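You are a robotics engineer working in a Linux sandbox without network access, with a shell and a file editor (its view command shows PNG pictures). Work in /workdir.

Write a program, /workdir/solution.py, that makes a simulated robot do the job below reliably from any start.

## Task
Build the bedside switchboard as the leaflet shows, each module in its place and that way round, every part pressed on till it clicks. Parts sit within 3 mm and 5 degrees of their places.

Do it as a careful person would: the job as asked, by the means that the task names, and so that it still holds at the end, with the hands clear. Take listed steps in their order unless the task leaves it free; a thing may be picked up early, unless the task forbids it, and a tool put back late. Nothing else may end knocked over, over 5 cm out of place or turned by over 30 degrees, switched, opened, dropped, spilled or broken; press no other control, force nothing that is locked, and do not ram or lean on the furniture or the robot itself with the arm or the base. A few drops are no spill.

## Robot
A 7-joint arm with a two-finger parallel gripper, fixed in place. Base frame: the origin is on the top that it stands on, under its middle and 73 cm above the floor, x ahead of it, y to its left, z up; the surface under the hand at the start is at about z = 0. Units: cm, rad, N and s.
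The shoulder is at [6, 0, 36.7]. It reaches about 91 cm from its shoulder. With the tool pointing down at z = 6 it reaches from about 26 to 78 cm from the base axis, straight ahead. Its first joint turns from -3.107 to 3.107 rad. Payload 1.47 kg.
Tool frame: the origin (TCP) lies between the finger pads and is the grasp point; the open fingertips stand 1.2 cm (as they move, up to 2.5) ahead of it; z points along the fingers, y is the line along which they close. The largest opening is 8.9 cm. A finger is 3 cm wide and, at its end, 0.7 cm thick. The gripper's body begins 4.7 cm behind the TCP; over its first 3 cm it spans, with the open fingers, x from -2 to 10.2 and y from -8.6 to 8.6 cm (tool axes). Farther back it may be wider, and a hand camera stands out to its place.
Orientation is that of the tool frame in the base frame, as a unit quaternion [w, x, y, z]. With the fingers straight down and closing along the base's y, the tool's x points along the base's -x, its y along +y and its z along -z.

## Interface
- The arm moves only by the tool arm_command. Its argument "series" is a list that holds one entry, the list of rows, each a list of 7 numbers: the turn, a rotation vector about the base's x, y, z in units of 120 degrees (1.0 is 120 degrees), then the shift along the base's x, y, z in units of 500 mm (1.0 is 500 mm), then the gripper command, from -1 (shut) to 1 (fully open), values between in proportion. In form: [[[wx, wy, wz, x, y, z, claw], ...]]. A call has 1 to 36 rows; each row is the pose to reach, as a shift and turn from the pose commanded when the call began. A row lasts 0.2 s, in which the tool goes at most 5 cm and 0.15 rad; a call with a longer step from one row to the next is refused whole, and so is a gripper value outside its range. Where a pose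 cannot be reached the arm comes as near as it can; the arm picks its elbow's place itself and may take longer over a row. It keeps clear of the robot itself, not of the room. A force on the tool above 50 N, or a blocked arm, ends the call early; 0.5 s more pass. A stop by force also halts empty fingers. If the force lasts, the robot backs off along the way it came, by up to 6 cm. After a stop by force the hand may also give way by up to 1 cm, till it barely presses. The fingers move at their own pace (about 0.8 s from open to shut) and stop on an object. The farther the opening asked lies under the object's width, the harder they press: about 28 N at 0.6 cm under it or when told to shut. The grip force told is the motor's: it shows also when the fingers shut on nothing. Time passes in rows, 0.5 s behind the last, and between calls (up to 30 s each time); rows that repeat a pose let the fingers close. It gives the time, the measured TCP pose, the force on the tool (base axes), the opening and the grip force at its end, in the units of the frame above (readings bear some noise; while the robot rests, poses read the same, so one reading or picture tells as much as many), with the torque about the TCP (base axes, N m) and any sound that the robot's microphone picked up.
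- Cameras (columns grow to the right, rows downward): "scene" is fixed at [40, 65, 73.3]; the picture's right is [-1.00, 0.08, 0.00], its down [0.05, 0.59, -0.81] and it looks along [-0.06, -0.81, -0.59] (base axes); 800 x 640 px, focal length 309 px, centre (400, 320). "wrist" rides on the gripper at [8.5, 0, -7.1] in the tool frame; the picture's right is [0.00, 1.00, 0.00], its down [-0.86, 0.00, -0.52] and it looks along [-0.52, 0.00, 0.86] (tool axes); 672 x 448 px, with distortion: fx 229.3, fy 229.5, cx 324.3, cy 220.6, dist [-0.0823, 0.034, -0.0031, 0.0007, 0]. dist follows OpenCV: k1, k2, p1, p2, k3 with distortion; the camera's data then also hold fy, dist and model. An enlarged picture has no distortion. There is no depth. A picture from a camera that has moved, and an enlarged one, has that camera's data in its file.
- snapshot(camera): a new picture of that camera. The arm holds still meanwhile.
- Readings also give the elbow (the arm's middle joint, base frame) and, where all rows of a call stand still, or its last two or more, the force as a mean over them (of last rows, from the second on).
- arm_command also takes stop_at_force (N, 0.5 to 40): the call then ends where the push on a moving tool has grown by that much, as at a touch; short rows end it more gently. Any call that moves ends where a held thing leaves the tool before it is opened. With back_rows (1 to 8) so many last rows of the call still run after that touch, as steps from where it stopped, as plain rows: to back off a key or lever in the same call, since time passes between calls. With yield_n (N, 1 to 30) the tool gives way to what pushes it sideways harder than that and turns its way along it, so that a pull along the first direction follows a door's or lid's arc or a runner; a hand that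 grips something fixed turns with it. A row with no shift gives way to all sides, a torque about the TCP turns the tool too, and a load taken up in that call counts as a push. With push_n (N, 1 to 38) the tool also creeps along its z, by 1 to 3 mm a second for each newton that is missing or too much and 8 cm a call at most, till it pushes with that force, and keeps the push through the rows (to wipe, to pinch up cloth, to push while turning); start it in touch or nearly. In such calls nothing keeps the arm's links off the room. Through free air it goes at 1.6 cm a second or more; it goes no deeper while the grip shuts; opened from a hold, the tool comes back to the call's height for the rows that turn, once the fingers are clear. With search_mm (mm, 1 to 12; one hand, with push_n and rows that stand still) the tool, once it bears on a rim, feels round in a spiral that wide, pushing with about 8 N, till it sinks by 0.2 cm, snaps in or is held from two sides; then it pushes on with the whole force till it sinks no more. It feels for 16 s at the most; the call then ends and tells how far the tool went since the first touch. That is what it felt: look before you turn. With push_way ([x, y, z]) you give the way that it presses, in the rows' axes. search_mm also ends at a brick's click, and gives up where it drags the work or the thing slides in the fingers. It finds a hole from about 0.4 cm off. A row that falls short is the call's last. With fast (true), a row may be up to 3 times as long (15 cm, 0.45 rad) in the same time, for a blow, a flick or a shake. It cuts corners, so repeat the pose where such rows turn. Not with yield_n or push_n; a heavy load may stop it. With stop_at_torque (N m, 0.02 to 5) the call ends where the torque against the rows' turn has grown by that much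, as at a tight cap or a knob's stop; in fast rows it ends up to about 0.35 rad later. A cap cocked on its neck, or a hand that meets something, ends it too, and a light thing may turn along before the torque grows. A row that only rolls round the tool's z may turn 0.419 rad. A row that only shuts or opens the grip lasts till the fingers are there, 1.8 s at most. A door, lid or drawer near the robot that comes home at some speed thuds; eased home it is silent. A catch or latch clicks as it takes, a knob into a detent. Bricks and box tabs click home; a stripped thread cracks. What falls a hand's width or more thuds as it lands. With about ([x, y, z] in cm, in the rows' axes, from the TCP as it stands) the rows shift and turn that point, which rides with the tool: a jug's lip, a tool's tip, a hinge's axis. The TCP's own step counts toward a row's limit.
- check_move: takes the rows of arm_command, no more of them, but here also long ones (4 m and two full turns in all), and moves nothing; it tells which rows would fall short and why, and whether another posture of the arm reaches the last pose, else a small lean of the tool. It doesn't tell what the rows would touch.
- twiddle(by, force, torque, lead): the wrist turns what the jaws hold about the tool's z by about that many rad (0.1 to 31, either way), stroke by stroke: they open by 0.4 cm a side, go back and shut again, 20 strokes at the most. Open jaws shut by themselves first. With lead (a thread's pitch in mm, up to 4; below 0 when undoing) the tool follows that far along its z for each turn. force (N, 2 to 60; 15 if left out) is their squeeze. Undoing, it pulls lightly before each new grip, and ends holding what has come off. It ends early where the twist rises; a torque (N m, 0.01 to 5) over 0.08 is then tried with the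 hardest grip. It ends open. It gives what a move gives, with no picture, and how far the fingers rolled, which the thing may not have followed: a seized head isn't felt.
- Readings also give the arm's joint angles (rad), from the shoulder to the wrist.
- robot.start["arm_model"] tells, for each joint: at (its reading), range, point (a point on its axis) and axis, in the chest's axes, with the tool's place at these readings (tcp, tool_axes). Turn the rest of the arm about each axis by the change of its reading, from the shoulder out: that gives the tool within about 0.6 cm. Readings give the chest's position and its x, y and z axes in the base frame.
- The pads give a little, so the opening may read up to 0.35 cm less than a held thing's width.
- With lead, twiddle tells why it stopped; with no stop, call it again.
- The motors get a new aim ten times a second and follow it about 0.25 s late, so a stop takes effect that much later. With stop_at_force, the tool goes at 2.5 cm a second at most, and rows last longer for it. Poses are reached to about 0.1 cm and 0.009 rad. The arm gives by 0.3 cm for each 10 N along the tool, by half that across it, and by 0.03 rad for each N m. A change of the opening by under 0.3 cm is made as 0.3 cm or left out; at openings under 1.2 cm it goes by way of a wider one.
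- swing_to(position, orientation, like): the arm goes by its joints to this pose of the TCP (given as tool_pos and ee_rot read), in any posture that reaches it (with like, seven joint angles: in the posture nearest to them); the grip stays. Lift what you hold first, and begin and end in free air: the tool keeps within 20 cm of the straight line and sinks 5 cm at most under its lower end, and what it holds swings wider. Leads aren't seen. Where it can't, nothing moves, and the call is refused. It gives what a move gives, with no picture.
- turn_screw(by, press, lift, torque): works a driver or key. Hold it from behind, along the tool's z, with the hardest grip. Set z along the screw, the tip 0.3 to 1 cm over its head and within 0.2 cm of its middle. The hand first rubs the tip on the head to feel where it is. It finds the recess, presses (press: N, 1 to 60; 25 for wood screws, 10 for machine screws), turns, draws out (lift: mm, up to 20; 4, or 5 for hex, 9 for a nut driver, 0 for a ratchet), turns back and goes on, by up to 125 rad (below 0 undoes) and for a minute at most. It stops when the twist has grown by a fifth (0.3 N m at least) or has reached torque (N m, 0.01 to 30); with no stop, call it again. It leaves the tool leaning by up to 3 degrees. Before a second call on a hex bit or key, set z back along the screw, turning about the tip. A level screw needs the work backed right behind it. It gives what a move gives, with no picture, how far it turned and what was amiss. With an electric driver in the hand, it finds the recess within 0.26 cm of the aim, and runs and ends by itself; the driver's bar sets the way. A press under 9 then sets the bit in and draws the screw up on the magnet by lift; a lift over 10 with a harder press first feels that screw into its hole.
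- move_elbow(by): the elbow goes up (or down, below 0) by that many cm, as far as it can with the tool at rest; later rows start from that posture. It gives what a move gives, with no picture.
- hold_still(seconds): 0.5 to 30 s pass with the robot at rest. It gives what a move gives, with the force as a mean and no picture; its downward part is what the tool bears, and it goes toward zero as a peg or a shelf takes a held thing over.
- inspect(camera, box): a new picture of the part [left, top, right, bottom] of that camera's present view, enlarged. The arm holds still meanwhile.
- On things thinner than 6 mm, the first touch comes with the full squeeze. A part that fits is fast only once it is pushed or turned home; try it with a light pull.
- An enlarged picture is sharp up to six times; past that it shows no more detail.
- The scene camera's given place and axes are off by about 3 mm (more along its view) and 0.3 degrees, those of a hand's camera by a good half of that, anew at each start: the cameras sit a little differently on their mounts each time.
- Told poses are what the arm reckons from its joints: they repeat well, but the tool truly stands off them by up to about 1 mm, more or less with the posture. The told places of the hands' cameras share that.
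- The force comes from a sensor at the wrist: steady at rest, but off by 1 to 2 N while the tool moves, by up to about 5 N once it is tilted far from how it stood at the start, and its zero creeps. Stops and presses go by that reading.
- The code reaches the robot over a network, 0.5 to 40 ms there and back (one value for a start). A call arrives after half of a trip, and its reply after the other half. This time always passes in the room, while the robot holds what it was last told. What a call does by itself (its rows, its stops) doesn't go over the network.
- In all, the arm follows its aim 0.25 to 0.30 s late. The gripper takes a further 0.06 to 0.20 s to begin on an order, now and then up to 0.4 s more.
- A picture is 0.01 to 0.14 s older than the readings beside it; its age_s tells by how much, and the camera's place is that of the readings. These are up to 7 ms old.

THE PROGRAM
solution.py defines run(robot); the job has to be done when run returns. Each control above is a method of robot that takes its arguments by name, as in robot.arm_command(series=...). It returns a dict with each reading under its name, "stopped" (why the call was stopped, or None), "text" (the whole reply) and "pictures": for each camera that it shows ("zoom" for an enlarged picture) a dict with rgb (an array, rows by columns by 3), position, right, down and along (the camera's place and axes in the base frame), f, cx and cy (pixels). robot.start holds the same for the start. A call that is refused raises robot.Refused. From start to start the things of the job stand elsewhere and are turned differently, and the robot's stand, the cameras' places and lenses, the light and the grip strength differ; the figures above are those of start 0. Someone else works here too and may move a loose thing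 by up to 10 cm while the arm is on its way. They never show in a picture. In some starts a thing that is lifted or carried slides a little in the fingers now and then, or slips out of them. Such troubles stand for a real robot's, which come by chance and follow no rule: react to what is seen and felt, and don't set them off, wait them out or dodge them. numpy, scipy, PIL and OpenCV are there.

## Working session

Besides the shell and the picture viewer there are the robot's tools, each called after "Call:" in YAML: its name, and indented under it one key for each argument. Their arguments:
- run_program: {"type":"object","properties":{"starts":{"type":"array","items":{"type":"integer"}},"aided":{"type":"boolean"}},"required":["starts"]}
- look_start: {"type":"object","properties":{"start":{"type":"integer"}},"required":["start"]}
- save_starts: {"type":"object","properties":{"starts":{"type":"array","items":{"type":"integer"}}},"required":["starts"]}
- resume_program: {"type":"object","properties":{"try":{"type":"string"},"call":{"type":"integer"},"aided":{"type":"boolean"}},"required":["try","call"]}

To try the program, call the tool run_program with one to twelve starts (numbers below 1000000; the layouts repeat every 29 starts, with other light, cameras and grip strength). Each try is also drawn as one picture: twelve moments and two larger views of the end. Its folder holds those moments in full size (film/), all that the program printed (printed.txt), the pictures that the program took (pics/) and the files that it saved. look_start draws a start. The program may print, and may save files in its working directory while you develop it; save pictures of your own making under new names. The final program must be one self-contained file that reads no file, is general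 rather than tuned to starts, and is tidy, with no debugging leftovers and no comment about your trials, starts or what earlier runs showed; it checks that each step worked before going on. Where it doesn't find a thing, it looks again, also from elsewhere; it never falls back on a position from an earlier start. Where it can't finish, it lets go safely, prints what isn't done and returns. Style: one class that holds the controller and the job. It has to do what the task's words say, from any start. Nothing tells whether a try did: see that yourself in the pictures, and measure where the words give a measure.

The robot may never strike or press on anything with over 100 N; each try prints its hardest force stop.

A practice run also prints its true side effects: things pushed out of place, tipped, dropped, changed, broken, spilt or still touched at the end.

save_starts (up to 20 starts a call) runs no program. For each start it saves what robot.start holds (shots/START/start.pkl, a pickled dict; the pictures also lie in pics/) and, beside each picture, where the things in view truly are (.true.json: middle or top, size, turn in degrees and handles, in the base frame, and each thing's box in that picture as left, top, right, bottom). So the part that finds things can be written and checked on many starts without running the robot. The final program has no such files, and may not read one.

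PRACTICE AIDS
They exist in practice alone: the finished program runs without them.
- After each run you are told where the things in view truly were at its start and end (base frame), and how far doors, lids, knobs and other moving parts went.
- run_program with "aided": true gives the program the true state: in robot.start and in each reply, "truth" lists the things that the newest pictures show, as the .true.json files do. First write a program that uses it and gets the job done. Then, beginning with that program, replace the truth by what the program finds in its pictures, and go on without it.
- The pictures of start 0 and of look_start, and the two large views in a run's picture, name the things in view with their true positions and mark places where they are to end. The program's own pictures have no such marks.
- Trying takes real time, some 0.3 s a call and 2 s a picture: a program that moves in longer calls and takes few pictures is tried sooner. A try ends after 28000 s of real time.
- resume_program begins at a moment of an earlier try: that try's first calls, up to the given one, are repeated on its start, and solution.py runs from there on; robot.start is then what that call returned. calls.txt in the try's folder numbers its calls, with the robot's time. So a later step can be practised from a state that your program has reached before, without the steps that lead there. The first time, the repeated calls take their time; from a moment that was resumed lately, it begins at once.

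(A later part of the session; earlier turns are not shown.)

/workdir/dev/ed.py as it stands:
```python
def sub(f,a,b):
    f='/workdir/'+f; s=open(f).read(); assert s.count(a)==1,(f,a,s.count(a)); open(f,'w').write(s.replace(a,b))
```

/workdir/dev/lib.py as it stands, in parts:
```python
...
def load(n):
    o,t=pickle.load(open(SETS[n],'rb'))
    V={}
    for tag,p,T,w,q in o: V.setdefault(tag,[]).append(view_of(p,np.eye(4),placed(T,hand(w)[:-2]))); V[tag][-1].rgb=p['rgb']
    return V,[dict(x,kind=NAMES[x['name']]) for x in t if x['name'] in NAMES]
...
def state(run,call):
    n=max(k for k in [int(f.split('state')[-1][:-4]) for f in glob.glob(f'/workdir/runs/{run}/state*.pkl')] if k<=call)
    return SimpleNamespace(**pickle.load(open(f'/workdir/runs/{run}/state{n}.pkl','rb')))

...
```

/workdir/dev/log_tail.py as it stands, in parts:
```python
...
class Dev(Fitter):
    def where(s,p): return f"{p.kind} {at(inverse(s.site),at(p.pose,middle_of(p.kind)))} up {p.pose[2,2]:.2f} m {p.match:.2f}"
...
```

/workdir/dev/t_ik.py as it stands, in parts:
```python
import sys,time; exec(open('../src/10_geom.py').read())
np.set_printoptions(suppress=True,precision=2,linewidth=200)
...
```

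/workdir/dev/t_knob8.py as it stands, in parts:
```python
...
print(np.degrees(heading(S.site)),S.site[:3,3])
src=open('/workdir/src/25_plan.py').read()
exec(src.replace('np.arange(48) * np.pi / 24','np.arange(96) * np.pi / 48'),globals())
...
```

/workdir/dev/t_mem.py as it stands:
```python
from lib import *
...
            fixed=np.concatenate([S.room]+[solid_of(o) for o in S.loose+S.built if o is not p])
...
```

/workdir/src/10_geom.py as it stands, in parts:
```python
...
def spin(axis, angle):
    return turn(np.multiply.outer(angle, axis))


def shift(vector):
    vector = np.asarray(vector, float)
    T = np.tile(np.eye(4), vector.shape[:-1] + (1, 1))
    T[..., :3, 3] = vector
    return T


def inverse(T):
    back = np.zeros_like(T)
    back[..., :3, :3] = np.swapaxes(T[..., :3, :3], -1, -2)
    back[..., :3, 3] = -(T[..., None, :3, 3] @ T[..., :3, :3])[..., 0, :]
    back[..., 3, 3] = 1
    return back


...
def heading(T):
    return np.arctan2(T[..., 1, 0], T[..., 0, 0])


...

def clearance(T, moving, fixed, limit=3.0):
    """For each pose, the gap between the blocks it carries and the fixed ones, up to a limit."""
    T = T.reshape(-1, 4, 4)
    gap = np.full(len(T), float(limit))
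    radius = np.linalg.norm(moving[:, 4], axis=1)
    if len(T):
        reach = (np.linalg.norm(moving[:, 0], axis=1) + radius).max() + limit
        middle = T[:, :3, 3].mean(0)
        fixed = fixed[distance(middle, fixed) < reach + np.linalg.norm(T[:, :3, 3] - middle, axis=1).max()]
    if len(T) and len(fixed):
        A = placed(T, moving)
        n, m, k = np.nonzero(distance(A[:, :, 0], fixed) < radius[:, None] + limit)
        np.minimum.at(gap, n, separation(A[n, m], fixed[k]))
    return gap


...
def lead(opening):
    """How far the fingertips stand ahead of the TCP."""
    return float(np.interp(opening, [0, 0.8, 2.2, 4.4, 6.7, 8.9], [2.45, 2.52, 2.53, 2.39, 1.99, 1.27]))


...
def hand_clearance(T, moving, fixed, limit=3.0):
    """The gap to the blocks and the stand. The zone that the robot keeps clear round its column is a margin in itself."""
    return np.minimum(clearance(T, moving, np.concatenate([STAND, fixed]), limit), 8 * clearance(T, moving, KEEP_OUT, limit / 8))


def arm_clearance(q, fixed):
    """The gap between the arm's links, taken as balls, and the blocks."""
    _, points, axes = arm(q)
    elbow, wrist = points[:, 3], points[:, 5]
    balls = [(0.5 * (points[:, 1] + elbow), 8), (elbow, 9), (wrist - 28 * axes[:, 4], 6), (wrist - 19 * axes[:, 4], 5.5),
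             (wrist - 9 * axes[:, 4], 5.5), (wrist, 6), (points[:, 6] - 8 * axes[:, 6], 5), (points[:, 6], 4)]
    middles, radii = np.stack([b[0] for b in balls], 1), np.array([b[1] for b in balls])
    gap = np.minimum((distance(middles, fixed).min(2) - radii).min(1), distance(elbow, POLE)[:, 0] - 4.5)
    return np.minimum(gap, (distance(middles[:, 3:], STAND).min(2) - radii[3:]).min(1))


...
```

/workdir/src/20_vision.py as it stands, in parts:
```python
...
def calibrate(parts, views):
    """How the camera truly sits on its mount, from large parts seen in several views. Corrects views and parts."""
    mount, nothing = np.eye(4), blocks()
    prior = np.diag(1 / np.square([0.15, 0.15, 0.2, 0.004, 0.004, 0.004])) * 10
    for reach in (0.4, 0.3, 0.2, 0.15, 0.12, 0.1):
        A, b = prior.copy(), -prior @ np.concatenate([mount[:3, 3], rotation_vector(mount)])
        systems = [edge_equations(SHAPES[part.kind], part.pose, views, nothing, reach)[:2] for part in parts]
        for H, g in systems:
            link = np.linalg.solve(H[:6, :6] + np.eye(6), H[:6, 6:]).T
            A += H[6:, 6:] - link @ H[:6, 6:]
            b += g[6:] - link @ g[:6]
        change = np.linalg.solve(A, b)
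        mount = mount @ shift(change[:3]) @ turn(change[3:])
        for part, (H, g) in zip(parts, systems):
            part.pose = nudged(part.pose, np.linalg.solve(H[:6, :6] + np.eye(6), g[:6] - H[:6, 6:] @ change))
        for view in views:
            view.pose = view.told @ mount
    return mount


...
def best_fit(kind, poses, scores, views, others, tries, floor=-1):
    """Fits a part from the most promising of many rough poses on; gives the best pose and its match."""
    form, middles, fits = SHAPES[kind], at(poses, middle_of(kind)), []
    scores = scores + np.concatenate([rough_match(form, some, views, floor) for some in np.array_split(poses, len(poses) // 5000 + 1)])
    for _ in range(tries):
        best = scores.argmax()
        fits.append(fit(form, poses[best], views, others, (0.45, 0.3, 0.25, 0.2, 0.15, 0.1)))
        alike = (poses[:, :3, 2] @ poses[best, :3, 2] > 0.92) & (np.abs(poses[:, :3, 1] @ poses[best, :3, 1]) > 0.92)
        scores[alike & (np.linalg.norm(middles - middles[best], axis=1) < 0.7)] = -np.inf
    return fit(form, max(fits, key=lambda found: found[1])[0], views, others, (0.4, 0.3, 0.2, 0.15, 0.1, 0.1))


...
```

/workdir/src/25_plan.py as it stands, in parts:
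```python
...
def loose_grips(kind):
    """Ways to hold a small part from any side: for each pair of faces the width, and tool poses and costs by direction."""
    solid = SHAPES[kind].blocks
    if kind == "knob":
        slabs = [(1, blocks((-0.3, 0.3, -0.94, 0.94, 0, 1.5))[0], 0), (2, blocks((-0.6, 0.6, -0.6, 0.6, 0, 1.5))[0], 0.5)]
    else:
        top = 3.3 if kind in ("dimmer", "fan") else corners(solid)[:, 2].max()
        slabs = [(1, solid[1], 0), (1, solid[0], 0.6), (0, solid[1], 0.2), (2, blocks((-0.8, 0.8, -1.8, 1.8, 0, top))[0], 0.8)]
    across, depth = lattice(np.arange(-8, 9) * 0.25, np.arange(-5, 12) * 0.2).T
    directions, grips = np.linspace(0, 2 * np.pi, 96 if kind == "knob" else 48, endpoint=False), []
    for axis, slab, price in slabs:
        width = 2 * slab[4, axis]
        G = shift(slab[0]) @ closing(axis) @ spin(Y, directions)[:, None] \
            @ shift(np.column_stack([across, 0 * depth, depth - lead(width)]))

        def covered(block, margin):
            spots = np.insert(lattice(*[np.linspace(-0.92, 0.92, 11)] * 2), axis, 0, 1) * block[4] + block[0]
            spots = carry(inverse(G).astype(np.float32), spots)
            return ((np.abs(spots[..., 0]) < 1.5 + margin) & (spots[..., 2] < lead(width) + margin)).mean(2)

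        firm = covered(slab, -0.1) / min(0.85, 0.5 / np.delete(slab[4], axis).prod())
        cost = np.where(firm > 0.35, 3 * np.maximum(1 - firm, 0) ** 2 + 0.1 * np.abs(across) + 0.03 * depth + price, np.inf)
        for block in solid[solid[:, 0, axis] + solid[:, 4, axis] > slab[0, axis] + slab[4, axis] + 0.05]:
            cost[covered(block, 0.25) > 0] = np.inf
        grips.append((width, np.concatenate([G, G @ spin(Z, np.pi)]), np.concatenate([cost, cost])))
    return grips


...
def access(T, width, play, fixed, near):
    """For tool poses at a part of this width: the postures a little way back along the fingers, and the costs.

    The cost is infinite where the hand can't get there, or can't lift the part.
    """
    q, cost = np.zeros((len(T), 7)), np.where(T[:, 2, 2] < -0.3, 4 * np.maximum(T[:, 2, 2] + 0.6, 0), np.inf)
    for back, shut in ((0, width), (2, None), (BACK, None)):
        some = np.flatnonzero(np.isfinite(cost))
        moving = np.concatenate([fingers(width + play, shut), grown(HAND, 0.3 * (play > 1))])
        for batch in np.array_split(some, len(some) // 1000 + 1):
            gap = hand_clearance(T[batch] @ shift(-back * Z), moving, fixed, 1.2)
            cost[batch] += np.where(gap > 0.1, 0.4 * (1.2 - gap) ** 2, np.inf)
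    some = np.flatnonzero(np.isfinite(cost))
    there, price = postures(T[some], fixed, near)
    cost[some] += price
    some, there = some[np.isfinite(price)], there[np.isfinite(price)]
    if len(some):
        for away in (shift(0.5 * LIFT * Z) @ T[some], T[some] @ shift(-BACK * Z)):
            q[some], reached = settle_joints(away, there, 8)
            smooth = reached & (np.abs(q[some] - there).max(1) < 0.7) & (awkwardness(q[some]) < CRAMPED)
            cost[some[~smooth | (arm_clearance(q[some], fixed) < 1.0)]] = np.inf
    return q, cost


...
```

```bash
cd /workdir; sed -n 351,690p src/30_robot.py
```

```text
            poses = shift(middle + np.column_stack([x, y, 0 * x])) @ spin(Z, yaw) @ shift(-middle) @ part.pose
            other = fit(form, poses[rough_match(form, poses, views).argmax()], views, others, slack=LEVEL)
            T, match = other if other[1] > match + 0.05 else (T, match)
        part.match = match
        if match > 0.45:
            part.pose = T @ spin(Z, -heading(inverse(part.pose) @ T)) if part.kind == "knob" else T
        return match > 0.45

    def view_from_above(self, posture):
        self.grip(WIDEST)
        self.travel(posture)
        return self.photo(carry(self.site, lattice([-11, 11], [-8.5, 8.5], [7.5])))

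    def overhead(self):
        """The postures in which the camera looks down on the work from either end, the nearer first."""
        q, cost = postures(self.site @ shift(21 * Z) @ DOWN @ spin(Z, np.array([0, np.pi])), self.obstacles(), self.joints)
        return q[np.argsort(cost)[:np.isfinite(cost).sum()]]

    def check_work(self):
        """Measures where the work stands now: from one side, and from the other too if it has moved or a plate is next."""
        base = [part for part in self.built if part.kind in ("case",) + PLATES][-1]
        form, views, T, match = SHAPES[base.kind], [], None, 0
        others = grown(np.concatenate([blocks()] + [solid_of(part) for part in self.built[2:] if base.kind == "grid"]), 0.15)
        thorough = base is self.built[-1] or self.steps[0][0] in PLATES
        for posture in self.overhead():
            views.append(self.view_from_above(posture))
            self.overview = posture, views[-1]
            T, match = fit(form, base.pose, views, others, (0.4, 0.3, 0.2, 0.15, 0.1, 0.1), LEVEL)
            if not thorough and match > 0.5 and np.abs(carry(T - base.pose, corners(form.blocks))).max() < 0.17:
                return
        if match < 0.4:
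            guess = flat_guesses(form, base.pose[2, 3], views, self.site, (-12, 12, -12, 12), 1)[0][1]
            T, match = fit(form, guess @ spin(Z, np.pi * (guess[:3, 0] @ self.site[:3, 0] < 0)), views, others, slack=LEVEL)
        if match < 0.4:
            raise RuntimeError("the work is not to be made out")
        change = T @ inverse(base.pose)
        self.seat = change @ self.seat
        for part in self.built:
            part.pose = change @ part.pose

    # ---- handling

    def pick(self, part, plan):
        """Takes a part up as planned. Tells False if a last look at it calls for a new plan."""
        self.grip(plan.width + plan.play)
        self.travel(plan.start)
        kind, before = part.kind, part.pose
        views = [self.photo(corners(grown(solid_of(part), 1.8)))]
        if not self.confirm(part, views):
            self.lose(part)
            raise RuntimeError(f"the {kind} is no longer where it was")
        study(part, views, self.screens(part))
        self.name_modules()
        change = inverse(before) @ part.pose
        if part.kind != kind or np.linalg.norm(change[:3, 3]) > 0.7 or np.linalg.norm(rotation_vector(change)) > 0.15:
            return False
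        pose = part.pose @ inverse(before) @ plan.pose
        T = pose @ plan.grip
        arrived = self.approach(T)
        if arrived:
            self.glide(self.pose, opening=plan.width - 0.8)
        if not (arrived and -0.55 < self.width - plan.width < 0.6):
            self.lose(part)
            self.shun(T)
            self.grip(plan.width + plan.play)
            self.withdraw()
            raise RuntimeError(f"the fingers missed the {kind}" if arrived else f"the fingers met something by the {kind}")
        self.forget(part)
        self.held, self.hold, self.taken_from = part, inverse(self.pose) @ pose, (pose, plan.start)
        if kind not in PLATES and self.over_work(part) and self.depth_in_grid() > 0.25:
            self.ease_out()
        self.withdraw()
        return True

    def depth_in_grid(self):
        return 1.4 - corners(placed(inverse(self.seat) @ self.pose @ self.hold, SHAPES[self.held.kind].blocks))[:, 2].min()

    def ease_out(self):
        """Draws the held part out of a slot, rocking it and pulling no harder than it takes, so that the grid stays on."""
        for force in (5, 5, 8, 12, 18, 25):
            T = self.pose @ self.hold
            across = T[:3, 0] * np.sign(T[:3, 0] @ self.seat[:3, 0])
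            squaring = np.cross(across, self.seat[:3, 0]) * (across @ self.seat[:3, 0] > 0.95)
            pivot = np.append(T[:2, 3], self.seat[2, 3] + 1)
            rocked = shift(pivot) @ turn(squaring + np.outer([0.05, -0.05, 0], self.seat[:3, 1])) @ shift(-pivot) @ self.pose
            self.glide(*rocked, steps=[0.15] * 3, push_n=force, push_way=[0, 0, 1], yield_n=2)
            if self.depth_in_grid() < -0.2:
                return
        self.lose(self.let_go(0.8))
        raise RuntimeError("a part is stuck in the grid")

    def let_go(self, play):
        part, self.held = self.held, None
        part.pose = self.pose @ self.hold
        self.loose.append(part)
        self.glide(self.pose, opening=min(self.width + play, WIDEST))
        return part

    def put(self, goal, end):
        """Lowers the held part till it touches the ground in the given pose, and lets it settle there."""
        self.travel(end)
        T = goal @ inverse(self.hold)
        self.glide(shift(1.5 * Z) @ T, shift(0.5 * Z) @ T, shift(-0.35 * Z) @ T, steps=(1, 1, 0.17), stop_at_force=3)
        part = self.let_go(1.2)
        part.pose = goal if self.over_work(part) else settled(part.kind, part.pose, self.site)
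        part.moves += 1
        self.withdraw()

    def rake(self, part, plan):
        """Pushes a part along with the shut fingers. Where it jams they rise as they go on, so as to roll it."""
        self.grip(0)
        self.travel(plan.start)
        part.pose = shift(0.8 * plan.way) @ part.pose
        self.lose(part)
        end, rolling = shift(plan.way) @ plan.begin, shift([[0.65, 0.6], [0.15, 0.6], [0.15, 0]] @ np.array([unit(plan.way), Z]))
        for _ in range(10 if self.approach(plan.begin) else 0):
            if not self.glide(end, steps=[0.35], stop_at_force=8):
                break
            if self.glide(*rolling @ self.pose, steps=[0.35] * 3, stop_at_force=8):
                self.shun(plan.begin)
                break
        self.withdraw()

    def rearrange(self, part):
        """Brings a small part one move nearer to standing upright in the open; tells whether there is such a move."""
        plan = plan_turning(part, self.site, self.in_the_way(part), self.joints)
        if plan:
            if self.pick(part, plan):
                self.put(plan.goal, plan.end)
            return True
        plan = plan_raking(part, self.site, self.in_the_way(part), self.joints)
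        if plan:
            self.rake(part, plan)
        return plan is not None

    def free(self, part):
        """Moves a part, or else one of its neighbours, so that it becomes easier to take."""
        near = [other for other in self.loose if other is not part and distance(other.pose[:3, 3], solid_of(part)).min() < 12]
        near.sort(key=lambda other: np.linalg.norm((other.pose - part.pose)[:3, 3]))
        if not any(self.rearrange(other) for other in [part] + near if other.kind not in PLATES):
            self.shunned = blocks()
            self.lose(part)
            raise RuntimeError(f"the {part.kind} can't be reached")

    def make_room(self):
        """Moves the small parts that the growing switchboard would shut in."""
        later = np.concatenate([self.room, placed(self.site, blocks((-11, 11, -8.5, 8.5, 0, 9.2)))])
        for _ in range(8):
            self.account_for_parts()
            near = [part for part in self.loose if part.kind not in PLATES and distance(part.pose[:3, 3], later[-1:])[0] < 12]
            if not any(self.rearrange(part) for part in near if not ways_to_take(part, 1.4, 5, later, self.joints)):
                return

    def next_part(self, kind):
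        """The loose part to deal with next: one that lies on the work, else the one of the kind that is nearest to ready."""
        self.account_for_parts()
        if all(part.kind != kind for part in self.loose):
            if len(self.built) > 1:
                self.search_work()
            if all(part.kind != kind for part in self.loose):
                self.survey()
        parts = [part for part in self.loose if part.kind == kind or self.over_work(part)]
        if not parts:
            raise RuntimeError(f"the {kind} is not to be found")
        return max(parts, key=lambda part: (self.over_work(part), part.pose[2, 2] > 0.99, part.moves))

    # ---- building

    def check_hold(self):
        """Looks at the held part, in case it has slid in the fingers or is not what it seemed."""
        part, T = self.held, self.pose @ self.hold
        form, give = SHAPES[part.kind], 0.03 if part.kind == "knob" else 0.3
        views = [self.photo(corners(grown(placed(T, form.blocks), 0.8)))]
        skew, doubt = (0.03, 0.02) if part.kind in PLATES else (0.002, 0.22 if part.kind == "knob" else 0.12)
        slid, turned = [fit(form, T, views, blocks(), (0.6, 0.45, 0.3, 0.2, 0.15, 0.1), slack, self.pose[:3, :3]) for slack in
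                        ((give / 3, 0.05, give, 0.002, 0.01, 0.002), (0.4, 0.05, 0.4, skew, 0.2, skew))]
        part.pose = (turned if turned[1] > slid[1] + doubt else slid)[0]
        self.hold = inverse(self.pose) @ part.pose
        if part.kind in NARROW:
            part.step, part.seam = None, seam_of(part, views[0])
            study(part, views, blocks())
            self.name_modules()

    def height_over(self, place):
        return (self.pose @ self.hold - place)[2, 3]

    def set_in(self, place, near):
        """Sets the held part in its place and pushes it home as far as the fingers can; tells whether it clicked."""
        kind, before = self.held.kind, self.clicks
        rise, depth = (5.0, 0.0) if kind in PLATES else (2.8, 0.3) if kind == "knob" else (5.5, 0.9)
        self.hover(shift(rise * Z) @ place @ inverse(self.hold), near)
        for attempt in range(3):
            self.check_hold()
            if self.held.kind != kind:
                raise RuntimeError(f"what seemed the {kind} is the {self.held.kind}")
            T = place @ inverse(self.hold)
            self.glide(shift((rise - 0.5) * Z) @ T, shift((depth + 1.5) * Z) @ T, shift(depth * Z) @ T, steps=(1, 1, 0.25), stop_at_force=4)
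            for _ in range(3):
                if kind != "cover" and self.clicks == before and self.height_over(place) > depth + 0.35:
                    self.push(8, 3, search_mm=4 + attempt)
            height = self.height_over(place)
            entered = height < (1.6 if kind == "cover" else depth + 0.45)
            for force in (25, 34):
                if kind not in PLATES and self.clicks == before and (entered or kind == "knob"):
                    self.press(force)
            misfit = kind in ORDER and height < 0.25
            if self.clicks > before or (entered and not misfit):
                return self.clicks > before
            self.glide(shift(1.6 * Z) @ self.pose, shift(rise * Z) @ T, steps=(0.4, 1))
            if misfit:
                self.held.misfits.append(kind)
                self.name_modules()
                raise RuntimeError(f"what seemed the {kind} goes into its place without a click")
        raise RuntimeError(f"the {kind} won't go into its place")

    def find_cover(self, part, place):
        """Looks how the cover lies on the work."""
        views = [self.view_from_above(posture) for posture in self.overhead()]
        found = find_plate("cover", views, self.site, (-12, 12, -12, 12), self.work_so_far())
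        if found is None or not self.over_work(found):
            self.lose(part)
            raise RuntimeError("the cover is no longer on the work")
        part.pose = max(likenesses(found), key=lambda pose: pose[:3, 0] @ place[:3, 0])

    def press_home(self, part, place):
        """Presses on a part with the shut fingers, in its middle and then round about, till it clicks.

        A cover that doesn't click at once is looked at, and drawn into its place if it lies beside it.
        """
        if part.kind in PLATES:
            spots = [spot for edge in ((0, 0), (-8.6, 0), (8.6, 0), (0, -6.8), (0, 6.8)) for spot in (edge, (0, 0))]
        else:
            spots = [(0.5, y) for y in ((0,) if part.kind == "knob" else (0, -1.5, 1.5, 0))]
        top, before = corners(SHAPES[part.kind].blocks)[:, 2].max(), self.clicks
        part.tries += 1
        for count, (x, y) in enumerate(spots):
            astray = np.zeros(3)
            if part.kind == "cover" and (count or part.tries > 1):
                self.find_cover(part, place)
                astray = at(part.pose - place, [x, y, top]) * [1, 1, 0]
            T = shift(at(place, [x, y, top]) + lead(0) * Z) @ spin(Z, heading(place)) @ DOWN @ spin(Z, np.array([0, np.pi]))
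            q, cost = postures(T, self.obstacles(), self.joints)
            T, far = shift(astray) @ T[cost.argmin()], np.linalg.norm(astray)
            self.grip(0)
            self.hover(shift(3 * Z) @ T, q[cost.argmin()])
            self.glide(shift(1.2 * Z) @ T, T, steps=(1, 0.25), stop_at_force=5)
            if far > 0.1:
                self.glide(self.pose, shift(-astray) @ self.pose, steps=[1, max(0.1, far / 25)], hold=2, push_n=5, push_way=[0, 0, -1])
            if self.clicks == before and far < 0.4:
                self.press(36)
            excess = (self.pose - T)[2, 3]
            self.glide(shift(3 * Z) @ self.pose)
            if self.clicks > before:
                return
        if excess > 0.15:
            part.pose = part.pose if part.kind == "cover" else shift(excess * Z) @ place
            raise RuntimeError(f"the {part.kind} won't click home")
        print(f"the {part.kind} is down in its place, but was not heard to click")

    def do_step(self):
        """Does the next step of the leaflet."""
        kind, spot = self.steps[0]
        if self.checked < len(self.built):
            self.check_work()
            self.checked = len(self.built)
        if kind == "grid":
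            self.make_room()
        place = self.seat @ shift(spot)
        for _ in range(9):
            part, clicked = self.next_part(kind), False
            if part.kind == kind and lies_in(part, place):
                break
            plan = plan_setting(part, place, self.in_the_way(part), self.joints) if part.kind == kind else None
            if not plan and part.kind == kind == "cover" and self.over_work(part):
                part.tries = max(part.tries, 1)
                break
            if not plan:
                self.free(part)
            elif self.pick(part, plan):
                clicked = self.set_in(place, plan.end)
                self.let_go(0.8)
                self.glide(shift(3 * Z) @ self.pose)
                break
        else:
            raise RuntimeError(f"the {kind} won't come to hand")
        if self.popped or not clicked:
            self.press_home(part, place)
        self.forget(part)
        self.built.append(new_part(kind, place))
        self.steps.pop(0)
        self.shunned = blocks()
        if self.popped:
            self.popped = False
            self.press_home(new_part("grid", self.seat), self.seat)

    def recover(self):
        """Puts back what is held, and takes the hand clear."""
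        if self.held:
            self.put(*self.taken_from)
        elif hand_clearance(self.pose, hand(self.width), self.obstacles())[0] < 1.2:
            self.withdraw()

    def finish(self):
        """Leaves the hand empty and clear of everything."""
        with suppress(RuntimeError):
            self.recover()
        with suppress(RuntimeError):
            if self.held:
                self.glide(shift(-self.pose[2, 3] * Z) @ self.pose, steps=[1.5], stop_at_force=4)
                self.let_go(1.2)
                self.withdraw()
            self.glide(shift(max(0, 22 - self.pose[2, 3]) * Z) @ self.pose, stop_at_force=8)

    def work(self):
        failures = 0
        for _ in range(100):
            if not self.steps or failures > 11:
                break
            try:
                if failures:
                    self.recover()
                if self.site is None:
                    self.find_site()
                if not self.surveys:
                    self.survey()
                self.do_step()
                failures = 0
            except (RuntimeError, ValueError, IndexError) as trouble:
                print(trouble)
                failures += 1
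        self.finish()
        print("not done: " + ", ".join(kind for kind, _ in self.steps) if self.steps else "the switchboard is built")


def run(robot):
    Fitter(robot).work()
```

```bash
cd /workdir; cat dev/lib.py dev/t_mem.py dev/t_cal.py dev/build.sh dev/log_tail.py; cat dev/t_mock.py | head -120
```

```text
import glob,pickle,time,sys
for _f in sorted(glob.glob('/workdir/src/[0-9]*.py')): exec(compile(open(_f).read(),_f,'exec'))
np.set_printoptions(suppress=True,precision=2,linewidth=200)
NAMES={'surface case':'case','grid frame':'grid','cover plate':'cover','indicator module':'indicator','white switch module':'switch','dimmer module':'dimmer','fan regulator module':'fan','three-pin module':'socket','red switch module':'red','charger module':'charger','blank module':'blank','small knob':'knob'}
SETS={int(f.split('start')[1].split('/')[0]):f for f in glob.glob('/workdir/runs/01[24]*/survey.pkl')}
def load(n):
    o,t=pickle.load(open(SETS[n],'rb'))
    V={}
    for tag,p,T,w,q in o: V.setdefault(tag,[]).append(view_of(p,np.eye(4),placed(T,hand(w)[:-2]))); V[tag][-1].rgb=p['rgb']
    return V,[dict(x,kind=NAMES[x['name']]) for x in t if x['name'] in NAMES]
def mont(ims,c,w,name):
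    ims=[cv2.resize(i,(w,w*i.shape[0]//i.shape[1]),interpolation=cv2.INTER_AREA) for i in ims]
    for k in range(-len(ims)%c): ims.append(ims[0]*0)
    cv2.imwrite(name,np.vstack([np.hstack(ims[i:i+c]) for i in range(0,len(ims),c)]))
def draw(view,things,im=None):
    im=(255*(view.rgb[:,:,::-1]/255)**.7).astype(np.uint8).copy() if im is None else im
    for kind,T in things:
        p=edges_in_view(SHAPES[kind],T,view,blocks())[0]
        for u in project(view,p)[0]: cv2.circle(im,(int(u[0]*8),int(u[1]*8)),9,(0,255,0),-1,16,3)
    return im

def setup(n):
    V,truth=load(n); M,parts=pickle.load(open('/workdir/dev/big.pkl','rb'))[n]; C=parts[0].pose; site=shift([*C[:2,3],0])@spin(Z,heading(C))
    for vs in V.values():
        for v in vs: v.pose=v.told@M
    white=usual(tones_at(carry(site,lattice([-6,-3,0,3,6],[-3,0,3],[2])),V['survey'],blocks()))
    known=np.concatenate([STAND,placed(site,np.concatenate([ROOM[-1:],blocks((-10,10,-7.5,7.5,1.7,6.5),(-53,-33,21,36,0,3))]))]+[solid_of(p) for p in parts[1:]])
    return V,truth,site,white,known

import json,os
def pics_of(run):
    calls=[int(l.split()[0]) for l in open(f'/workdir/runs/{run}/log.txt') if l.split()[1:2]==['photo']]
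    return dict(zip(calls,sorted(glob.glob(f'/workdir/runs/{run}/pics/*_zoom.png'))))
def pic(run,call):
    f=pics_of(run)[call]; p=json.load(open(f[:-3]+'json')); p['rgb']=cv2.imread(f)[:,:,::-1].copy(); return p
def state(run,call):
    n=max(k for k in [int(f.split('state')[-1][:-4]) for f in glob.glob(f'/workdir/runs/{run}/state*.pkl')] if k<=call)
    return SimpleNamespace(**pickle.load(open(f'/workdir/runs/{run}/state{n}.pkl','rb')))

def views_after(run,call,tag='views_of<search_work',n=4):
    """overview + close views of the first search_work after a call"""
    L=[l.split() for l in open(f'/workdir/runs/{run}/log.txt') if l.split()[1:2]==['photo']]
    L=[(int(l[0]),l[2]) for l in L if int(l[0])>call]; S=state(run,call); V=[]
    for c,t in L[:n+1]:
        if t in(tag,'view_from_above<search_work'):
            p=pic(run,c); T=view_of(p,np.eye(4),blocks()).told@inverse(CAMERA); v=view_of(p,S.mount,placed(T,hand(8.88)[:-2])); v.rgb=p['rgb']; V.append(v)
        else: break
    return S,V

def survey_views(run,lo=0,hi=None,tag='views_of<survey',mount=np.eye(4)):
    L=[l.split() for l in open(f'/workdir/runs/{run}/log.txt') if l.split()[1:2]==['photo']]
    L=[int(l[0]) for l in L if int(l[0])>lo and (hi is None or int(l[0])<=hi) and l[2].startswith(tag)]; V=[]
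    for c in L[:24]:
        p=pic(run,c); T=view_of(p,np.eye(4),blocks()).told@inverse(CAMERA); v=view_of(p,mount,placed(T,hand(8.88)[:-2])); v.rgb=p['rgb']; v.call=c; V.append(v)
    return V
from lib import *
import resource,tracemalloc
tracemalloc.start()
rss('import')
S=state('027_start24',45); rss('state')
for k in ['knob','switch','dimmer','socket','blank','indicator']:
    loose_grips(k); rss('grips '+k)
later=np.concatenate([S.room, placed(S.site, blocks((-11, 11, -8.5, 8.5, 0, 9.2)))])
for p in S.loose:
    if p.kind not in PLATES and distance(p.pose[:3,3],later[-1:])[0]<12:
        w=ways_to_take(p,1.4,5,later,S.joints); rss(f'ways {p.kind} {len(w)}')
        if not w or p.kind=='knob':
            fixed=np.concatenate([S.room]+[solid_of(o) for o in S.loose+S.built if o is not p])
            pl=plan_turning(p,S.site,fixed,S.joints); rss(f'  turning {pl is not None}')
            w=ways_to_take(p,0.8,30,fixed,S.joints); rss(f'  ways30 {len(w)}')
            pl=plan_raking(p,S.site,fixed,S.joints); rss(f'  raking {pl is not None}')
from lib import *
import copy
src=open('/workdir/src/20_vision.py').read()
code=src[src.index('def calibrate'):src.index('def tones_at')]
def variant(reaches,pr):
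    g=dict(globals()); exec(code.replace('(0.4, 0.3, 0.2, 0.15, 0.12, 0.1)',repr(reaches)).replace(')) * 10',f')) * {pr}'),g); return g['calibrate']
VAR=[variant(tuple(np.geomspace(0.7,0.1,14).tolist()),3),variant(tuple(np.geomspace(0.8,0.1,30).tolist()),3),variant(tuple(np.geomspace(0.8,0.1,60).tolist()),1)]
for run in sys.argv[1:]:
    first=min(int(f.split('state')[-1][:-4]) for f in glob.glob(f'/workdir/runs/{run}/state*.pkl'))
    S=state(run,first); V=survey_views(run,0,first); case=S.built[0]
    pose=find_case(V,(S.site[0,3]-20,S.site[0,3]+20,S.site[1,3]-20,S.site[1,3]+20),3); case.pose=fit(SHAPES['case'],pose,V,blocks())[0]
    plates=[find_plate(k,V,S.site,WHOLE,solid_of(case)) for k in PLATES]
    for c in VAR:
        for v in V: v.pose=v.told
        P=copy.deepcopy([case]+plates); t=time.time(); M=c(P,V)
        print(run,M[:3,3],rotation_vector(M)*1000,np.array([edge_equations(SHAPES[p.kind],p.pose,V,blocks(),.1)[2] for p in P]),'z',np.array([p.pose[2,3] for p in P]),P[0].pose[:2,3],round(time.time()-t,1),flush=True)
#!/bin/bash
# build.sh [guard_seconds tail.py ...] : concatenates src/*.py (and, for practice, a wall-clock guard and tails) into solution.py
cd /workdir; cat src/[0-9]*.py > solution.py
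if [ $# -gt 0 ]; then sed "s/GUARD/$1/" dev/guard.py >> solution.py; shift; [ $# -gt 0 ] && cat "$@" >> solution.py; fi
python3 -c "import ast;ast.parse(open('solution.py').read())"; wc -l solution.py; grep -n "^\s*while " solution.py


import pickle, time, traceback
NAMES={'surface case':'case','grid frame':'grid','cover plate':'cover','indicator module':'indicator','white switch module':'switch','dimmer module':'dimmer','fan regulator module':'fan','three-pin module':'socket','red switch module':'red','charger module':'charger','blank module':'blank','small knob':'knob'}
np.set_printoptions(suppress=True, precision=2, linewidth=200)
_log=open('log.txt','w',buffering=1)
def say(*a): print(*a,file=_log)
class Spy:
    def __init__(s,robot): s.r=robot; s.n=0; s.start=robot.start; s.Refused=robot.Refused; s.truth=[]; s.f=None; s.states={}
    def __getattr__(s,name):
        def call(**k):
            s.n+=1
            fr=sys._getframe(1); who=[]
            for _ in range(12):
                if fr is None or fr.f_code.co_name in('work','run'): break
                if fr.f_code.co_name not in who+['glide','swing','<listcomp>','inner']: who.append(fr.f_code.co_name)
                fr=fr.f_back
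            try: r=getattr(s.r,name)(**k)
            except s.Refused as e:
                s.n-=1; say('  ',name,'<'.join(who[:3]),'REFUSED',str(e)[:200],s.f.joints,np.array(k.get('like',0)))
                if name=='swing_to':
                    T=arm(np.array([k['like']]))[0][0]; s.n+=1
                    try: say('   CHECK',s.r.check_move(series=[[[*(rotation_vector(T@inverse(s.f.pose))/np.radians(120)).tolist(),*((T-s.f.pose)[:3,3]/50).tolist(),0.0]]])['text'][:400].replace('\n',' '))
                    except s.Refused as e2: s.n-=1; say('   CHECK refused',str(e2)[:100])
                raise
            if r.get('truth'): s.truth=[t for t in r['truth'] if t['name'] in NAMES and 'size' in t]
            if name=='inspect': say(s.n,'photo','<'.join(who[1:3]),k['box']); return r
            f=s.f; p=np.array(r['tool_pos'])
            if f is not None and f.site is not None: p=at(inverse(f.site),p)
            o={a:b for a,b in k.items() if a not in('series','position','orientation','like','push_way')}
            dq=''
            if name=='swing_to': d=np.abs(np.array(r['joint angles'])-k['like']).max(); dq=f'dq {d:.2f}' if d>.1 else ''
            heard=r['text'].partition('heard:')[2].split('\n')[0]
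            say(s.n,f"{r['time']:.1f}",'<'.join(who[:3]),o or '',p,'w',r['gripper_width'],'F',np.array(r['ft_force']),dq,'HEARD'+heard if heard else '',('STOP '+r['stopped'][:110]) if r['stopped'] else '')
            return r
        return call
def err(spy,kind,T):
    c=[t for t in spy.truth if NAMES[t['name']]==kind]
    if not c: return ''
    s=corners(SHAPES[kind].blocks); m=at(T,(s.min(0)+s.max(0))/2); t=min(c,key=lambda t:np.linalg.norm(t['centre']-m))
    return f"err {m-t['centre']} tilt {np.degrees(np.arccos(np.clip(T[2,2],-1,1))):.0f}/{t['tilt']} yaw {np.degrees(heading(T)):.0f}/{t['yaw']}"
class Dev(Fitter):
    def where(s,p): return f"{p.kind} {at(inverse(s.site),at(p.pose,middle_of(p.kind)))} up {p.pose[2,2]:.2f} m {p.match:.2f}"
    def take_stock(s,views,span,least):
        old=list(s.loose); super().take_stock(views,span,least)
        for p in s.loose:
            if not any(p is o for o in old) or span is WHOLE: say('   stock',s.where(p))
        say('   missing',s.missing())
    def search_work(s):
        super().search_work(); say('   on work',[s.where(p) for p in s.loose if s.over_work(p)])
    def confirm(s,p,v):
        b=p.pose; r=super().confirm(p,v); say('   confirm',s.where(p),'moved',(p.pose-b)[:3,3],r,err(s.robot,p.kind,p.pose)); return r
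    def check_hold(s):
        h=s.hold; super().check_hold()
        say('   hold',s.held.kind,(s.hold-h)[:3,3],rotation_vector(s.hold@inverse(h)),err(s.robot,s.held.kind,s.pose@s.hold))
    def check_work(s):
        b=s.seat; super().check_work(); say('   seat',(s.seat-b)[:3,3],round(heading(s.seat)-heading(b),4),err(s.robot,'case',s.built[0].pose))
    def do_step(s):
        say('== step',len(STEPS_OF_LEAFLET)-len(s.steps),s.steps[0][0],'call',s.robot.n,'cpu',round(time.process_time()))
        pickle.dump({k:v for k,v in s.__dict__.items() if k not in('robot','reply')},open(f'state{s.robot.n}.pkl','wb'))
        try: super().do_step()
        except RuntimeError as e: say('!! ',e); raise
        except Exception: say(traceback.format_exc()); raise
def run(robot):
    spy=Spy(robot); f=spy.f=Dev(spy)
    try: f.work()
    except Exception: say(traceback.format_exc()); print(traceback.format_exc()[-600:])
    print('sim',round(f.reply['time']),'calls',spy.n)
from lib import *
import lib
R=pickle.load(open('world.pkl','rb'))
STAT={}
class Mock:
    class Refused(Exception): pass
    def __init__(s,n):
        s.start=pickle.load(open(f'/workdir/shots/{n}/start.pkl','rb')); s.q=np.array([0,-.5,0,2.6,0,1,0.]); s.t=0; s.n=0; s.w=8.88; s.worst=9
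        s.start.update(s.rep())
    def rep(s,**k):
        T=arm(s.q[None])[0][0]; x,y,z,w=Rotation.from_matrix(T[:3,:3]).as_quat(); s.n+=1
        return {**dict(tool_pos=T[:3,3],ee_rot=[w,x,y,z],gripper_width=s.w,gripper_force=20,stopped=None,time=s.t,text='',ft_force=[0,0,0]),'joint angles':s.q,**k}
    def swing_to(s,position,orientation,like):
        dt=.7+1.2*np.abs(s.q-like).max()
        if s.f.held:
            for u in np.arange(0,dt,.1): s.under(arm((s.q+u/dt*(np.array(like)-s.q))[None])[0][0],s.t+u)
        s.t+=dt; s.q=np.array(like); return s.rep()
    def under(s,T,t):
        f=s.f
        if 1<t-s.t0<4.5:
            p=at(T@f.hold,middle_of(f.held.kind)); x,y,z=at(inverse(f.site),p)
            def over(B,m=0): return len(B) and (distance(np.array([[p[0],p[1],h] for h in np.arange(0,p[2],.5)]),B)<m).any()
            w='work' if over(f.work_so_far(),.5) or abs(x)<10 and abs(y)<7.5 else 'plate' if any(over(solid_of(q),.5) for q in f.loose if q.kind in PLATES) else 'slab' if over(STAND,.5) else 'leaflet' if over(placed(f.site,f.leaflet),.5) else 'off' if abs(x)>55 or y<-38 else 'part' if any(over(solid_of(q),.5) for q in f.loose) else 'ground'
            STAT.setdefault((f.held.kind if f.held.kind in PLATES+('knob',) else 'module',w),[]).append(z)
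    def arm_command(s,series,**k):
        rows=np.array(series[0]); assert 1<=len(rows)<=36,len(rows)
        r=rows[-1]; T=arm(s.q[None])[0][0]; N=turn(r[:3]*np.radians(120))@T; N[:3,3]=T[:3,3]+r[3:6]*50; q,ok=settle_joints(N[None],s.q[None]); s.q=q[0]
        if not ok[0]: print('   unreachable glide',sys._getframe(2).f_code.co_name,N[:3,3],s.q)
        if not s.f.held: s.t0=s.t+1.4
        else:
            for u in np.arange(0,.5+.2*len(rows),.1): s.under(N,s.t+u)
        o=(r[6]+1)*4.44; s.t+=.5+max(.2*len(rows),np.linalg.norm(r[3:6])*20*('stop_at_force' in k))
        s.w=o+.8 if sys._getframe(2).f_code.co_name=='pick' and 'stop_at_force' not in k or s.f.held else o
        return s.rep(text='heard: snap' if 'push_n' in k else '')
lib.study=lambda *a:None
for n in [int(a) for a in sys.argv[1:]] or sorted(R):
    site,parts,F=R[n]; m=Mock(n); t0=time.time()
    class D(Fitter):
        def find_site(s): s.built=[parts[0]]; s.leaflet=placed(shift(19.5*Y)@LEANING,SHAPES['leaflet'].blocks); s.lay_out(parts[0].pose)
        def survey(s):
            s.surveys+=1
            if s.white is None:
                s.white=np.zeros(3); s.loose=parts[1:]+F; s.all=list(s.loose)
                for f in s.loose: f.pose=rested(f.kind,f.pose,site); f.moves=f.tries=0
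        def search(s,p,r): s.views_of(at(inverse(site),p)[:2],[],28)
        def search_work(s): pass
        def lose(s,p): s.lost_at=p.pose[:3,3]
        def rake(s,p,plan): super().rake(p,plan); print('  raked')
        def travel(s,g):
            if awkwardness(g[None])[0]>2.2: print('   awk',sys._getframe(1).f_code.co_name,s.steps[0][0],awkwardness(g[None]),g,arm(g[None])[0][0,:3,3])
            try: super().travel(g)
            except RuntimeError:
                e=np.array([s.joints,g]); T=arm(e)[0]; print('NOWAY',sys._getframe(1).f_code.co_name,s.steps[0][0],e,T[:,:3,3],T[:,:3,2],hand_clearance(T,s.carried(),s.obstacles()),arm_clearance(e,s.obstacles())); pickle.dump((e,s.carried(),s.obstacles()),open(f'/tmp/nw{n}.pkl','wb')); raise
        def put(s,g,e):
            if len(sys.argv)==2: print('   put',s.held.kind,at(inverse(site),g[:3,3]),g[2,2].round(2),np.linalg.norm(g[:2,3]).round())
            super().put(g,e)
        def photo(s,p): return None
        def confirm(s,p,v): return True
        def name_modules(s): pass
        def check_hold(s): pass
        def check_work(s):
            q,c=postures(s.site@shift(21*Z)@DOWN@spin(Z,np.array([0,np.pi])),s.obstacles(),s.joints); s.view_from_above(q[c.argmin()])
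            if np.isfinite(c).sum()<2: print('   one view only')
    m.f=f=D(m); f.work(); print(n,'calls',m.n,'sim',round(m.t),'cpu',round(time.time()-t0))

for k in sorted(STAT): print(k,len(STAT[k]),np.percentile(STAT[k],[10,50,90]).round())
```

```bash
cd /workdir/dev; cp -r ../src /tmp/src_before_ctx; python3 - <<'EOF'
from ed import sub
sub('src/10_geom.py','''def clearance(T, moving, fixed, limit=3.0):''','''def in_batches(function):
    """Makes a function work through the rows of its first argument a few hundred at a time."""
    def batched(rows, *more):
        return np.concatenate([function(some, *more) for some in np.array_split(rows, len(rows) // 300 + 1)])
    return batched


@in_batches
def clearance(T, moving, fixed, limit=3.0):''')
sub('src/10_geom.py','''def arm_clearance(q, fixed):''','''@in_batches
def arm_clearance(q, fixed):''')
sub('src/25_plan.py','''        for batch in np.array_split(some, len(some) // 1000 + 1):
            gap = hand_clearance(T[batch] @ shift(-back * Z), moving, fixed, 1.2)
            cost[batch] += np.where(gap > 0.1, 0.4 * (1.2 - gap) ** 2, np.inf)
''','''        gap = hand_clearance(T[some] @ shift(-back * Z), moving, fixed, 1.2)
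        cost[some] += np.where(gap > 0.1, 0.4 * (1.2 - gap) ** 2, np.inf)
''')
sub('src/25_plan.py','''            spots = carry(inverse(G).astype(np.float32), spots)
            return ((np.abs(spots[..., 0]) < 1.5 + margin) & (spots[..., 2] < lead(width) + margin)).mean(2)
''','''            return np.array([((np.abs(seen[..., 0]) < 1.5 + margin) & (seen[..., 2] < lead(width) + margin)).mean(1)
                             for seen in (carry(back, spots) for back in inverse(G))])
''')
sub('src/25_plan.py','''np.concatenate([G, G @ spin(Z, np.pi)]), np.concatenate([cost, cost])))''','''np.concatenate([G, G @ spin(Z, np.pi)], dtype=np.float32), np.concatenate([cost, cost])))''')
sub('src/20_vision.py','''0.004, 0.004, 0.004])) * 10
    for reach in (0.4, 0.3, 0.2, 0.15, 0.12, 0.1):''','''0.004, 0.004, 0.004])) * 3
    for reach in np.geomspace(0.7, 0.1, 18):''')
sub('src/20_vision.py','''len(poses) // 5000 + 1''','''len(poses) // 2500 + 1''')
EOF
sed -i 's/^            pl=plan_raking.*$//' t_mem.py; python3 t_mem.py; ls ../shots; ls ../runs | tail -22; cat ../runs/027_start96/pics/003_zoom.json 2>/dev/null | head -c 600; python3 -c "
import cv2,glob
print({cv2.imread(f).shape for f in sorted(glob.glob('/workdir/runs/027_start96/pics/*_zoom.png'))[:30]})"
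```

```text
import maxrss 96 now 96 peak np 0 cpu 0.6
state maxrss 97 now 97 peak np 0 cpu 0.6
grips knob maxrss 114 now 115 peak np 15 cpu 0.7
grips switch maxrss 118 now 118 peak np 20 cpu 0.8
grips dimmer maxrss 124 now 125 peak np 28 cpu 1.0
grips socket maxrss 132 now 132 peak np 35 cpu 1.1
grips blank maxrss 140 now 140 peak np 43 cpu 1.2
grips indicator maxrss 147 now 147 peak np 50 cpu 1.3
ways dimmer 5 maxrss 168 now 169 peak np 64 cpu 1.6
ways blank 4 maxrss 168 now 169 peak np 64 cpu 1.9
ways fan 8 maxrss 177 now 177 peak np 72 cpu 2.4
ways switch 4 maxrss 177 now 177 peak np 72 cpu 2.7
ways switch 16 maxrss 177 now 177 peak np 72 cpu 3.2
ways knob 28 maxrss 358 now 287 peak np 217 cpu 6.0
  turning True maxrss 358 now 287 peak np 217 cpu 9.4
  ways30 28 maxrss 358 now 287 peak np 217 cpu 14.3
ways socket 16 maxrss 358 now 287 peak np 72 cpu 14.7
0
1
10
11
12
13
14
15
16
17
18
19
2
3
4
5
6
7
8
9
023_start6
023_start9
024_start15
025_start15
026_start15
026_start29
026_start33
026_start35
026_start36
026_start43
026_start44
026_start67
027_start20
027_start21
027_start22
027_start23
027_start24
027_start25
027_start26
027_start27
027_start28
027_start96
{(448, 672, 3)}
```

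```bash
cd /workdir/dev; ls ../runs/027_start20 | head -20; ls ../shots/0 ../shots/0/pics; head -c 1500 ../runs/027_start20/calls.txt
```

```text
calls.txt
film
film.png
log.txt
pics
printed.txt
solution.py
state112.pkl
state154.pkl
state184.pkl
state224.pkl
state264.pkl
state282.pkl
state323.pkl
state354.pkl
state383.pkl
state41.pkl
state414.pkl
state427.pkl
state458.pkl
../shots/0:
pics
start.pkl

../shots/0/pics:
000_scene.json
000_scene.png
000_scene.true.json
000_wrist.json
000_wrist.png
000_wrist.true.json
1 1.6 s arm_command
2 4.1 s swing_to
3 4.1 s inspect
4 6.8 s swing_to
5 6.8 s inspect
6 6.9 s inspect
7 8.2 s swing_to
8 10.2 s swing_to
9 10.2 s inspect
10 10.2 s inspect
11 13.5 s swing_to
12 13.5 s inspect
13 13.5 s inspect
14 16.5 s swing_to
15 16.5 s inspect
16 16.5 s inspect
17 19.5 s swing_to
18 19.6 s inspect
19 19.6 s inspect
20 23.0 s swing_to
21 23.0 s inspect
22 23.1 s inspect
23 25.8 s swing_to
24 25.8 s inspect
25 25.8 s inspect
26 28.2 s swing_to
27 28.2 s inspect
28 28.3 s inspect
29 31.0 s swing_to
30 31.0 s inspect
31 31.1 s inspect
32 33.6 s swing_to
33 33.6 s inspect
34 33.7 s inspect
35 36.2 s swing_to
36 36.2 s inspect
37 36.3 s inspect
38 38.7 s swing_to
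39 40.9 s swing_to
40 40.9 s inspect
41 41.0 s inspect
42 43.5 s swing_to
43 44.2 s inspect
44 49.0 s swing_to
45 49.6 s inspect
46 79.7 s arm_command
47 82.5 s swing_to
48 84.0 s swing_to
49 84.4 s inspect
50 88.4 s arm_command
51 90.2 s arm_command
52 91.8 s arm_command
53 94.4 s swing_to
54 96.8 s swing_to
55 100.5 s arm_command
56 102.3 s arm_command
57 103.9 s arm_command
58 110.0 s arm_command
59 114.2 s swing_to
60 114.5 s inspect
61 117.5 s arm_command
62 119.8 s arm_command
63 121.4 s arm_command
64 123.9 s swing_to
65 126.6 s swing_to
66 126.9 s inspect
67 130.7 s arm_command
68 132.4 s arm_command
69 133.6 s arm_command
70 135.4 s arm_command
71 138.1 s swing_to
72 141.3 s arm_command
73 143.5 s arm_command
74 145.0 s arm_command
75 146.2 s arm_command
76 148.4 s arm_command
77 149.8 s swing_
```

```bash
cd /workdir/dev; python3 - <<'EOF'
from lib import *
import json
rows=[]
for n in range(20):
    s=pickle.load(open(f'/workdir/shots/{n}/start.pkl','rb'))
    t=json.load(open(f'/workdir/shots/{n}/pics/000_scene.true.json'))
    t=t if isinstance(t,list) else t.get('things',t)
    c=[x for x in t if x['name']=='surface case']
    if c: rows.append((n,s['tool_pos'],c[0]['centre'][:2],c[0]['yaw']))
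for n in range(20,29):
    run=f'027_start{n}'; first=min(int(f.split('state')[-1][:-4]) for f in glob.glob(f'/workdir/runs/{run}/state*.pkl')); S=state(run,first)
    l=open(f'/workdir/runs/{run}/log.txt').readline()
    rows.append((n,l[l.index('['):l.index(']')+1],S.site[:2,3].round(1),round(np.degrees(heading(S.site)))))
for r in rows: print(r)
EOF
```

```text
(0, [30.74, -20.75, 27.45], [44.9, -1.8], -135.0)
(1, [46.26, 2.21, 34.07], [48.4, 1.8], -135.0)
(2, [27.13, 39.4, 28.85], [33.0, 15.5], -90.0)
(5, [33.44, -23.88, 33.67], [35.5, -33.0], 180.0)
(6, [35.69, -18.71, 30.51], [44.9, -1.8], -135.0)
(7, [33.53, -23.64, 26.69], [33.0, -14.5], -90.0)
(8, [33.06, 13.3, 32.67], [40.7, 6.0], -45.0)
(9, [43.81, 10.12, 34.88], [40.7, 6.0], -45.0)
(10, [44.23, 13.76, 31.77], [48.4, 1.8], -135.0)
(12, [41.85, -16.72, 34.47], [44.9, -1.8], -135.0)
(13, [37.82, 10.22, 36.6], [33.0, -14.5], -90.0)
(15, [46.25, 1.97, 29.29], [44.9, 5.3], -135.0)
(16, [45.33, -9.4, 29.29], [30.5, -33.0], 180.0)
(18, [45.67, -7.63, 36.36], [41.4, -5.3], -135.0)
(20, '[35.96 -2.07 35.77]', array([33. ,  5.5]), -90)
(21, '[16.9  31.84 34.81]', array([32.9, 25.4]), -90)
(22, '[ 34.18 -11.31  29.05]', array([33. , 15.4]), -90)
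(23, '[27.11 23.56 33.82]', array([28.1, 30.5]), -90)
(24, '[ 21.93 -28.54  35.74]', array([41.3, -5.3]), -135)
(25, '[ 27.64 -23.08  26.26]', array([44.9, -1.8]), -135)
(26, '[25.28 25.59 32.62]', array([40.7,  5.9]), -45)
(27, '[ 24.49 -26.29  28.17]', array([33. , -4.5]), -90)
(28, '[35.25  7.05 26.84]', array([41.3,  1.7]), -135)
```

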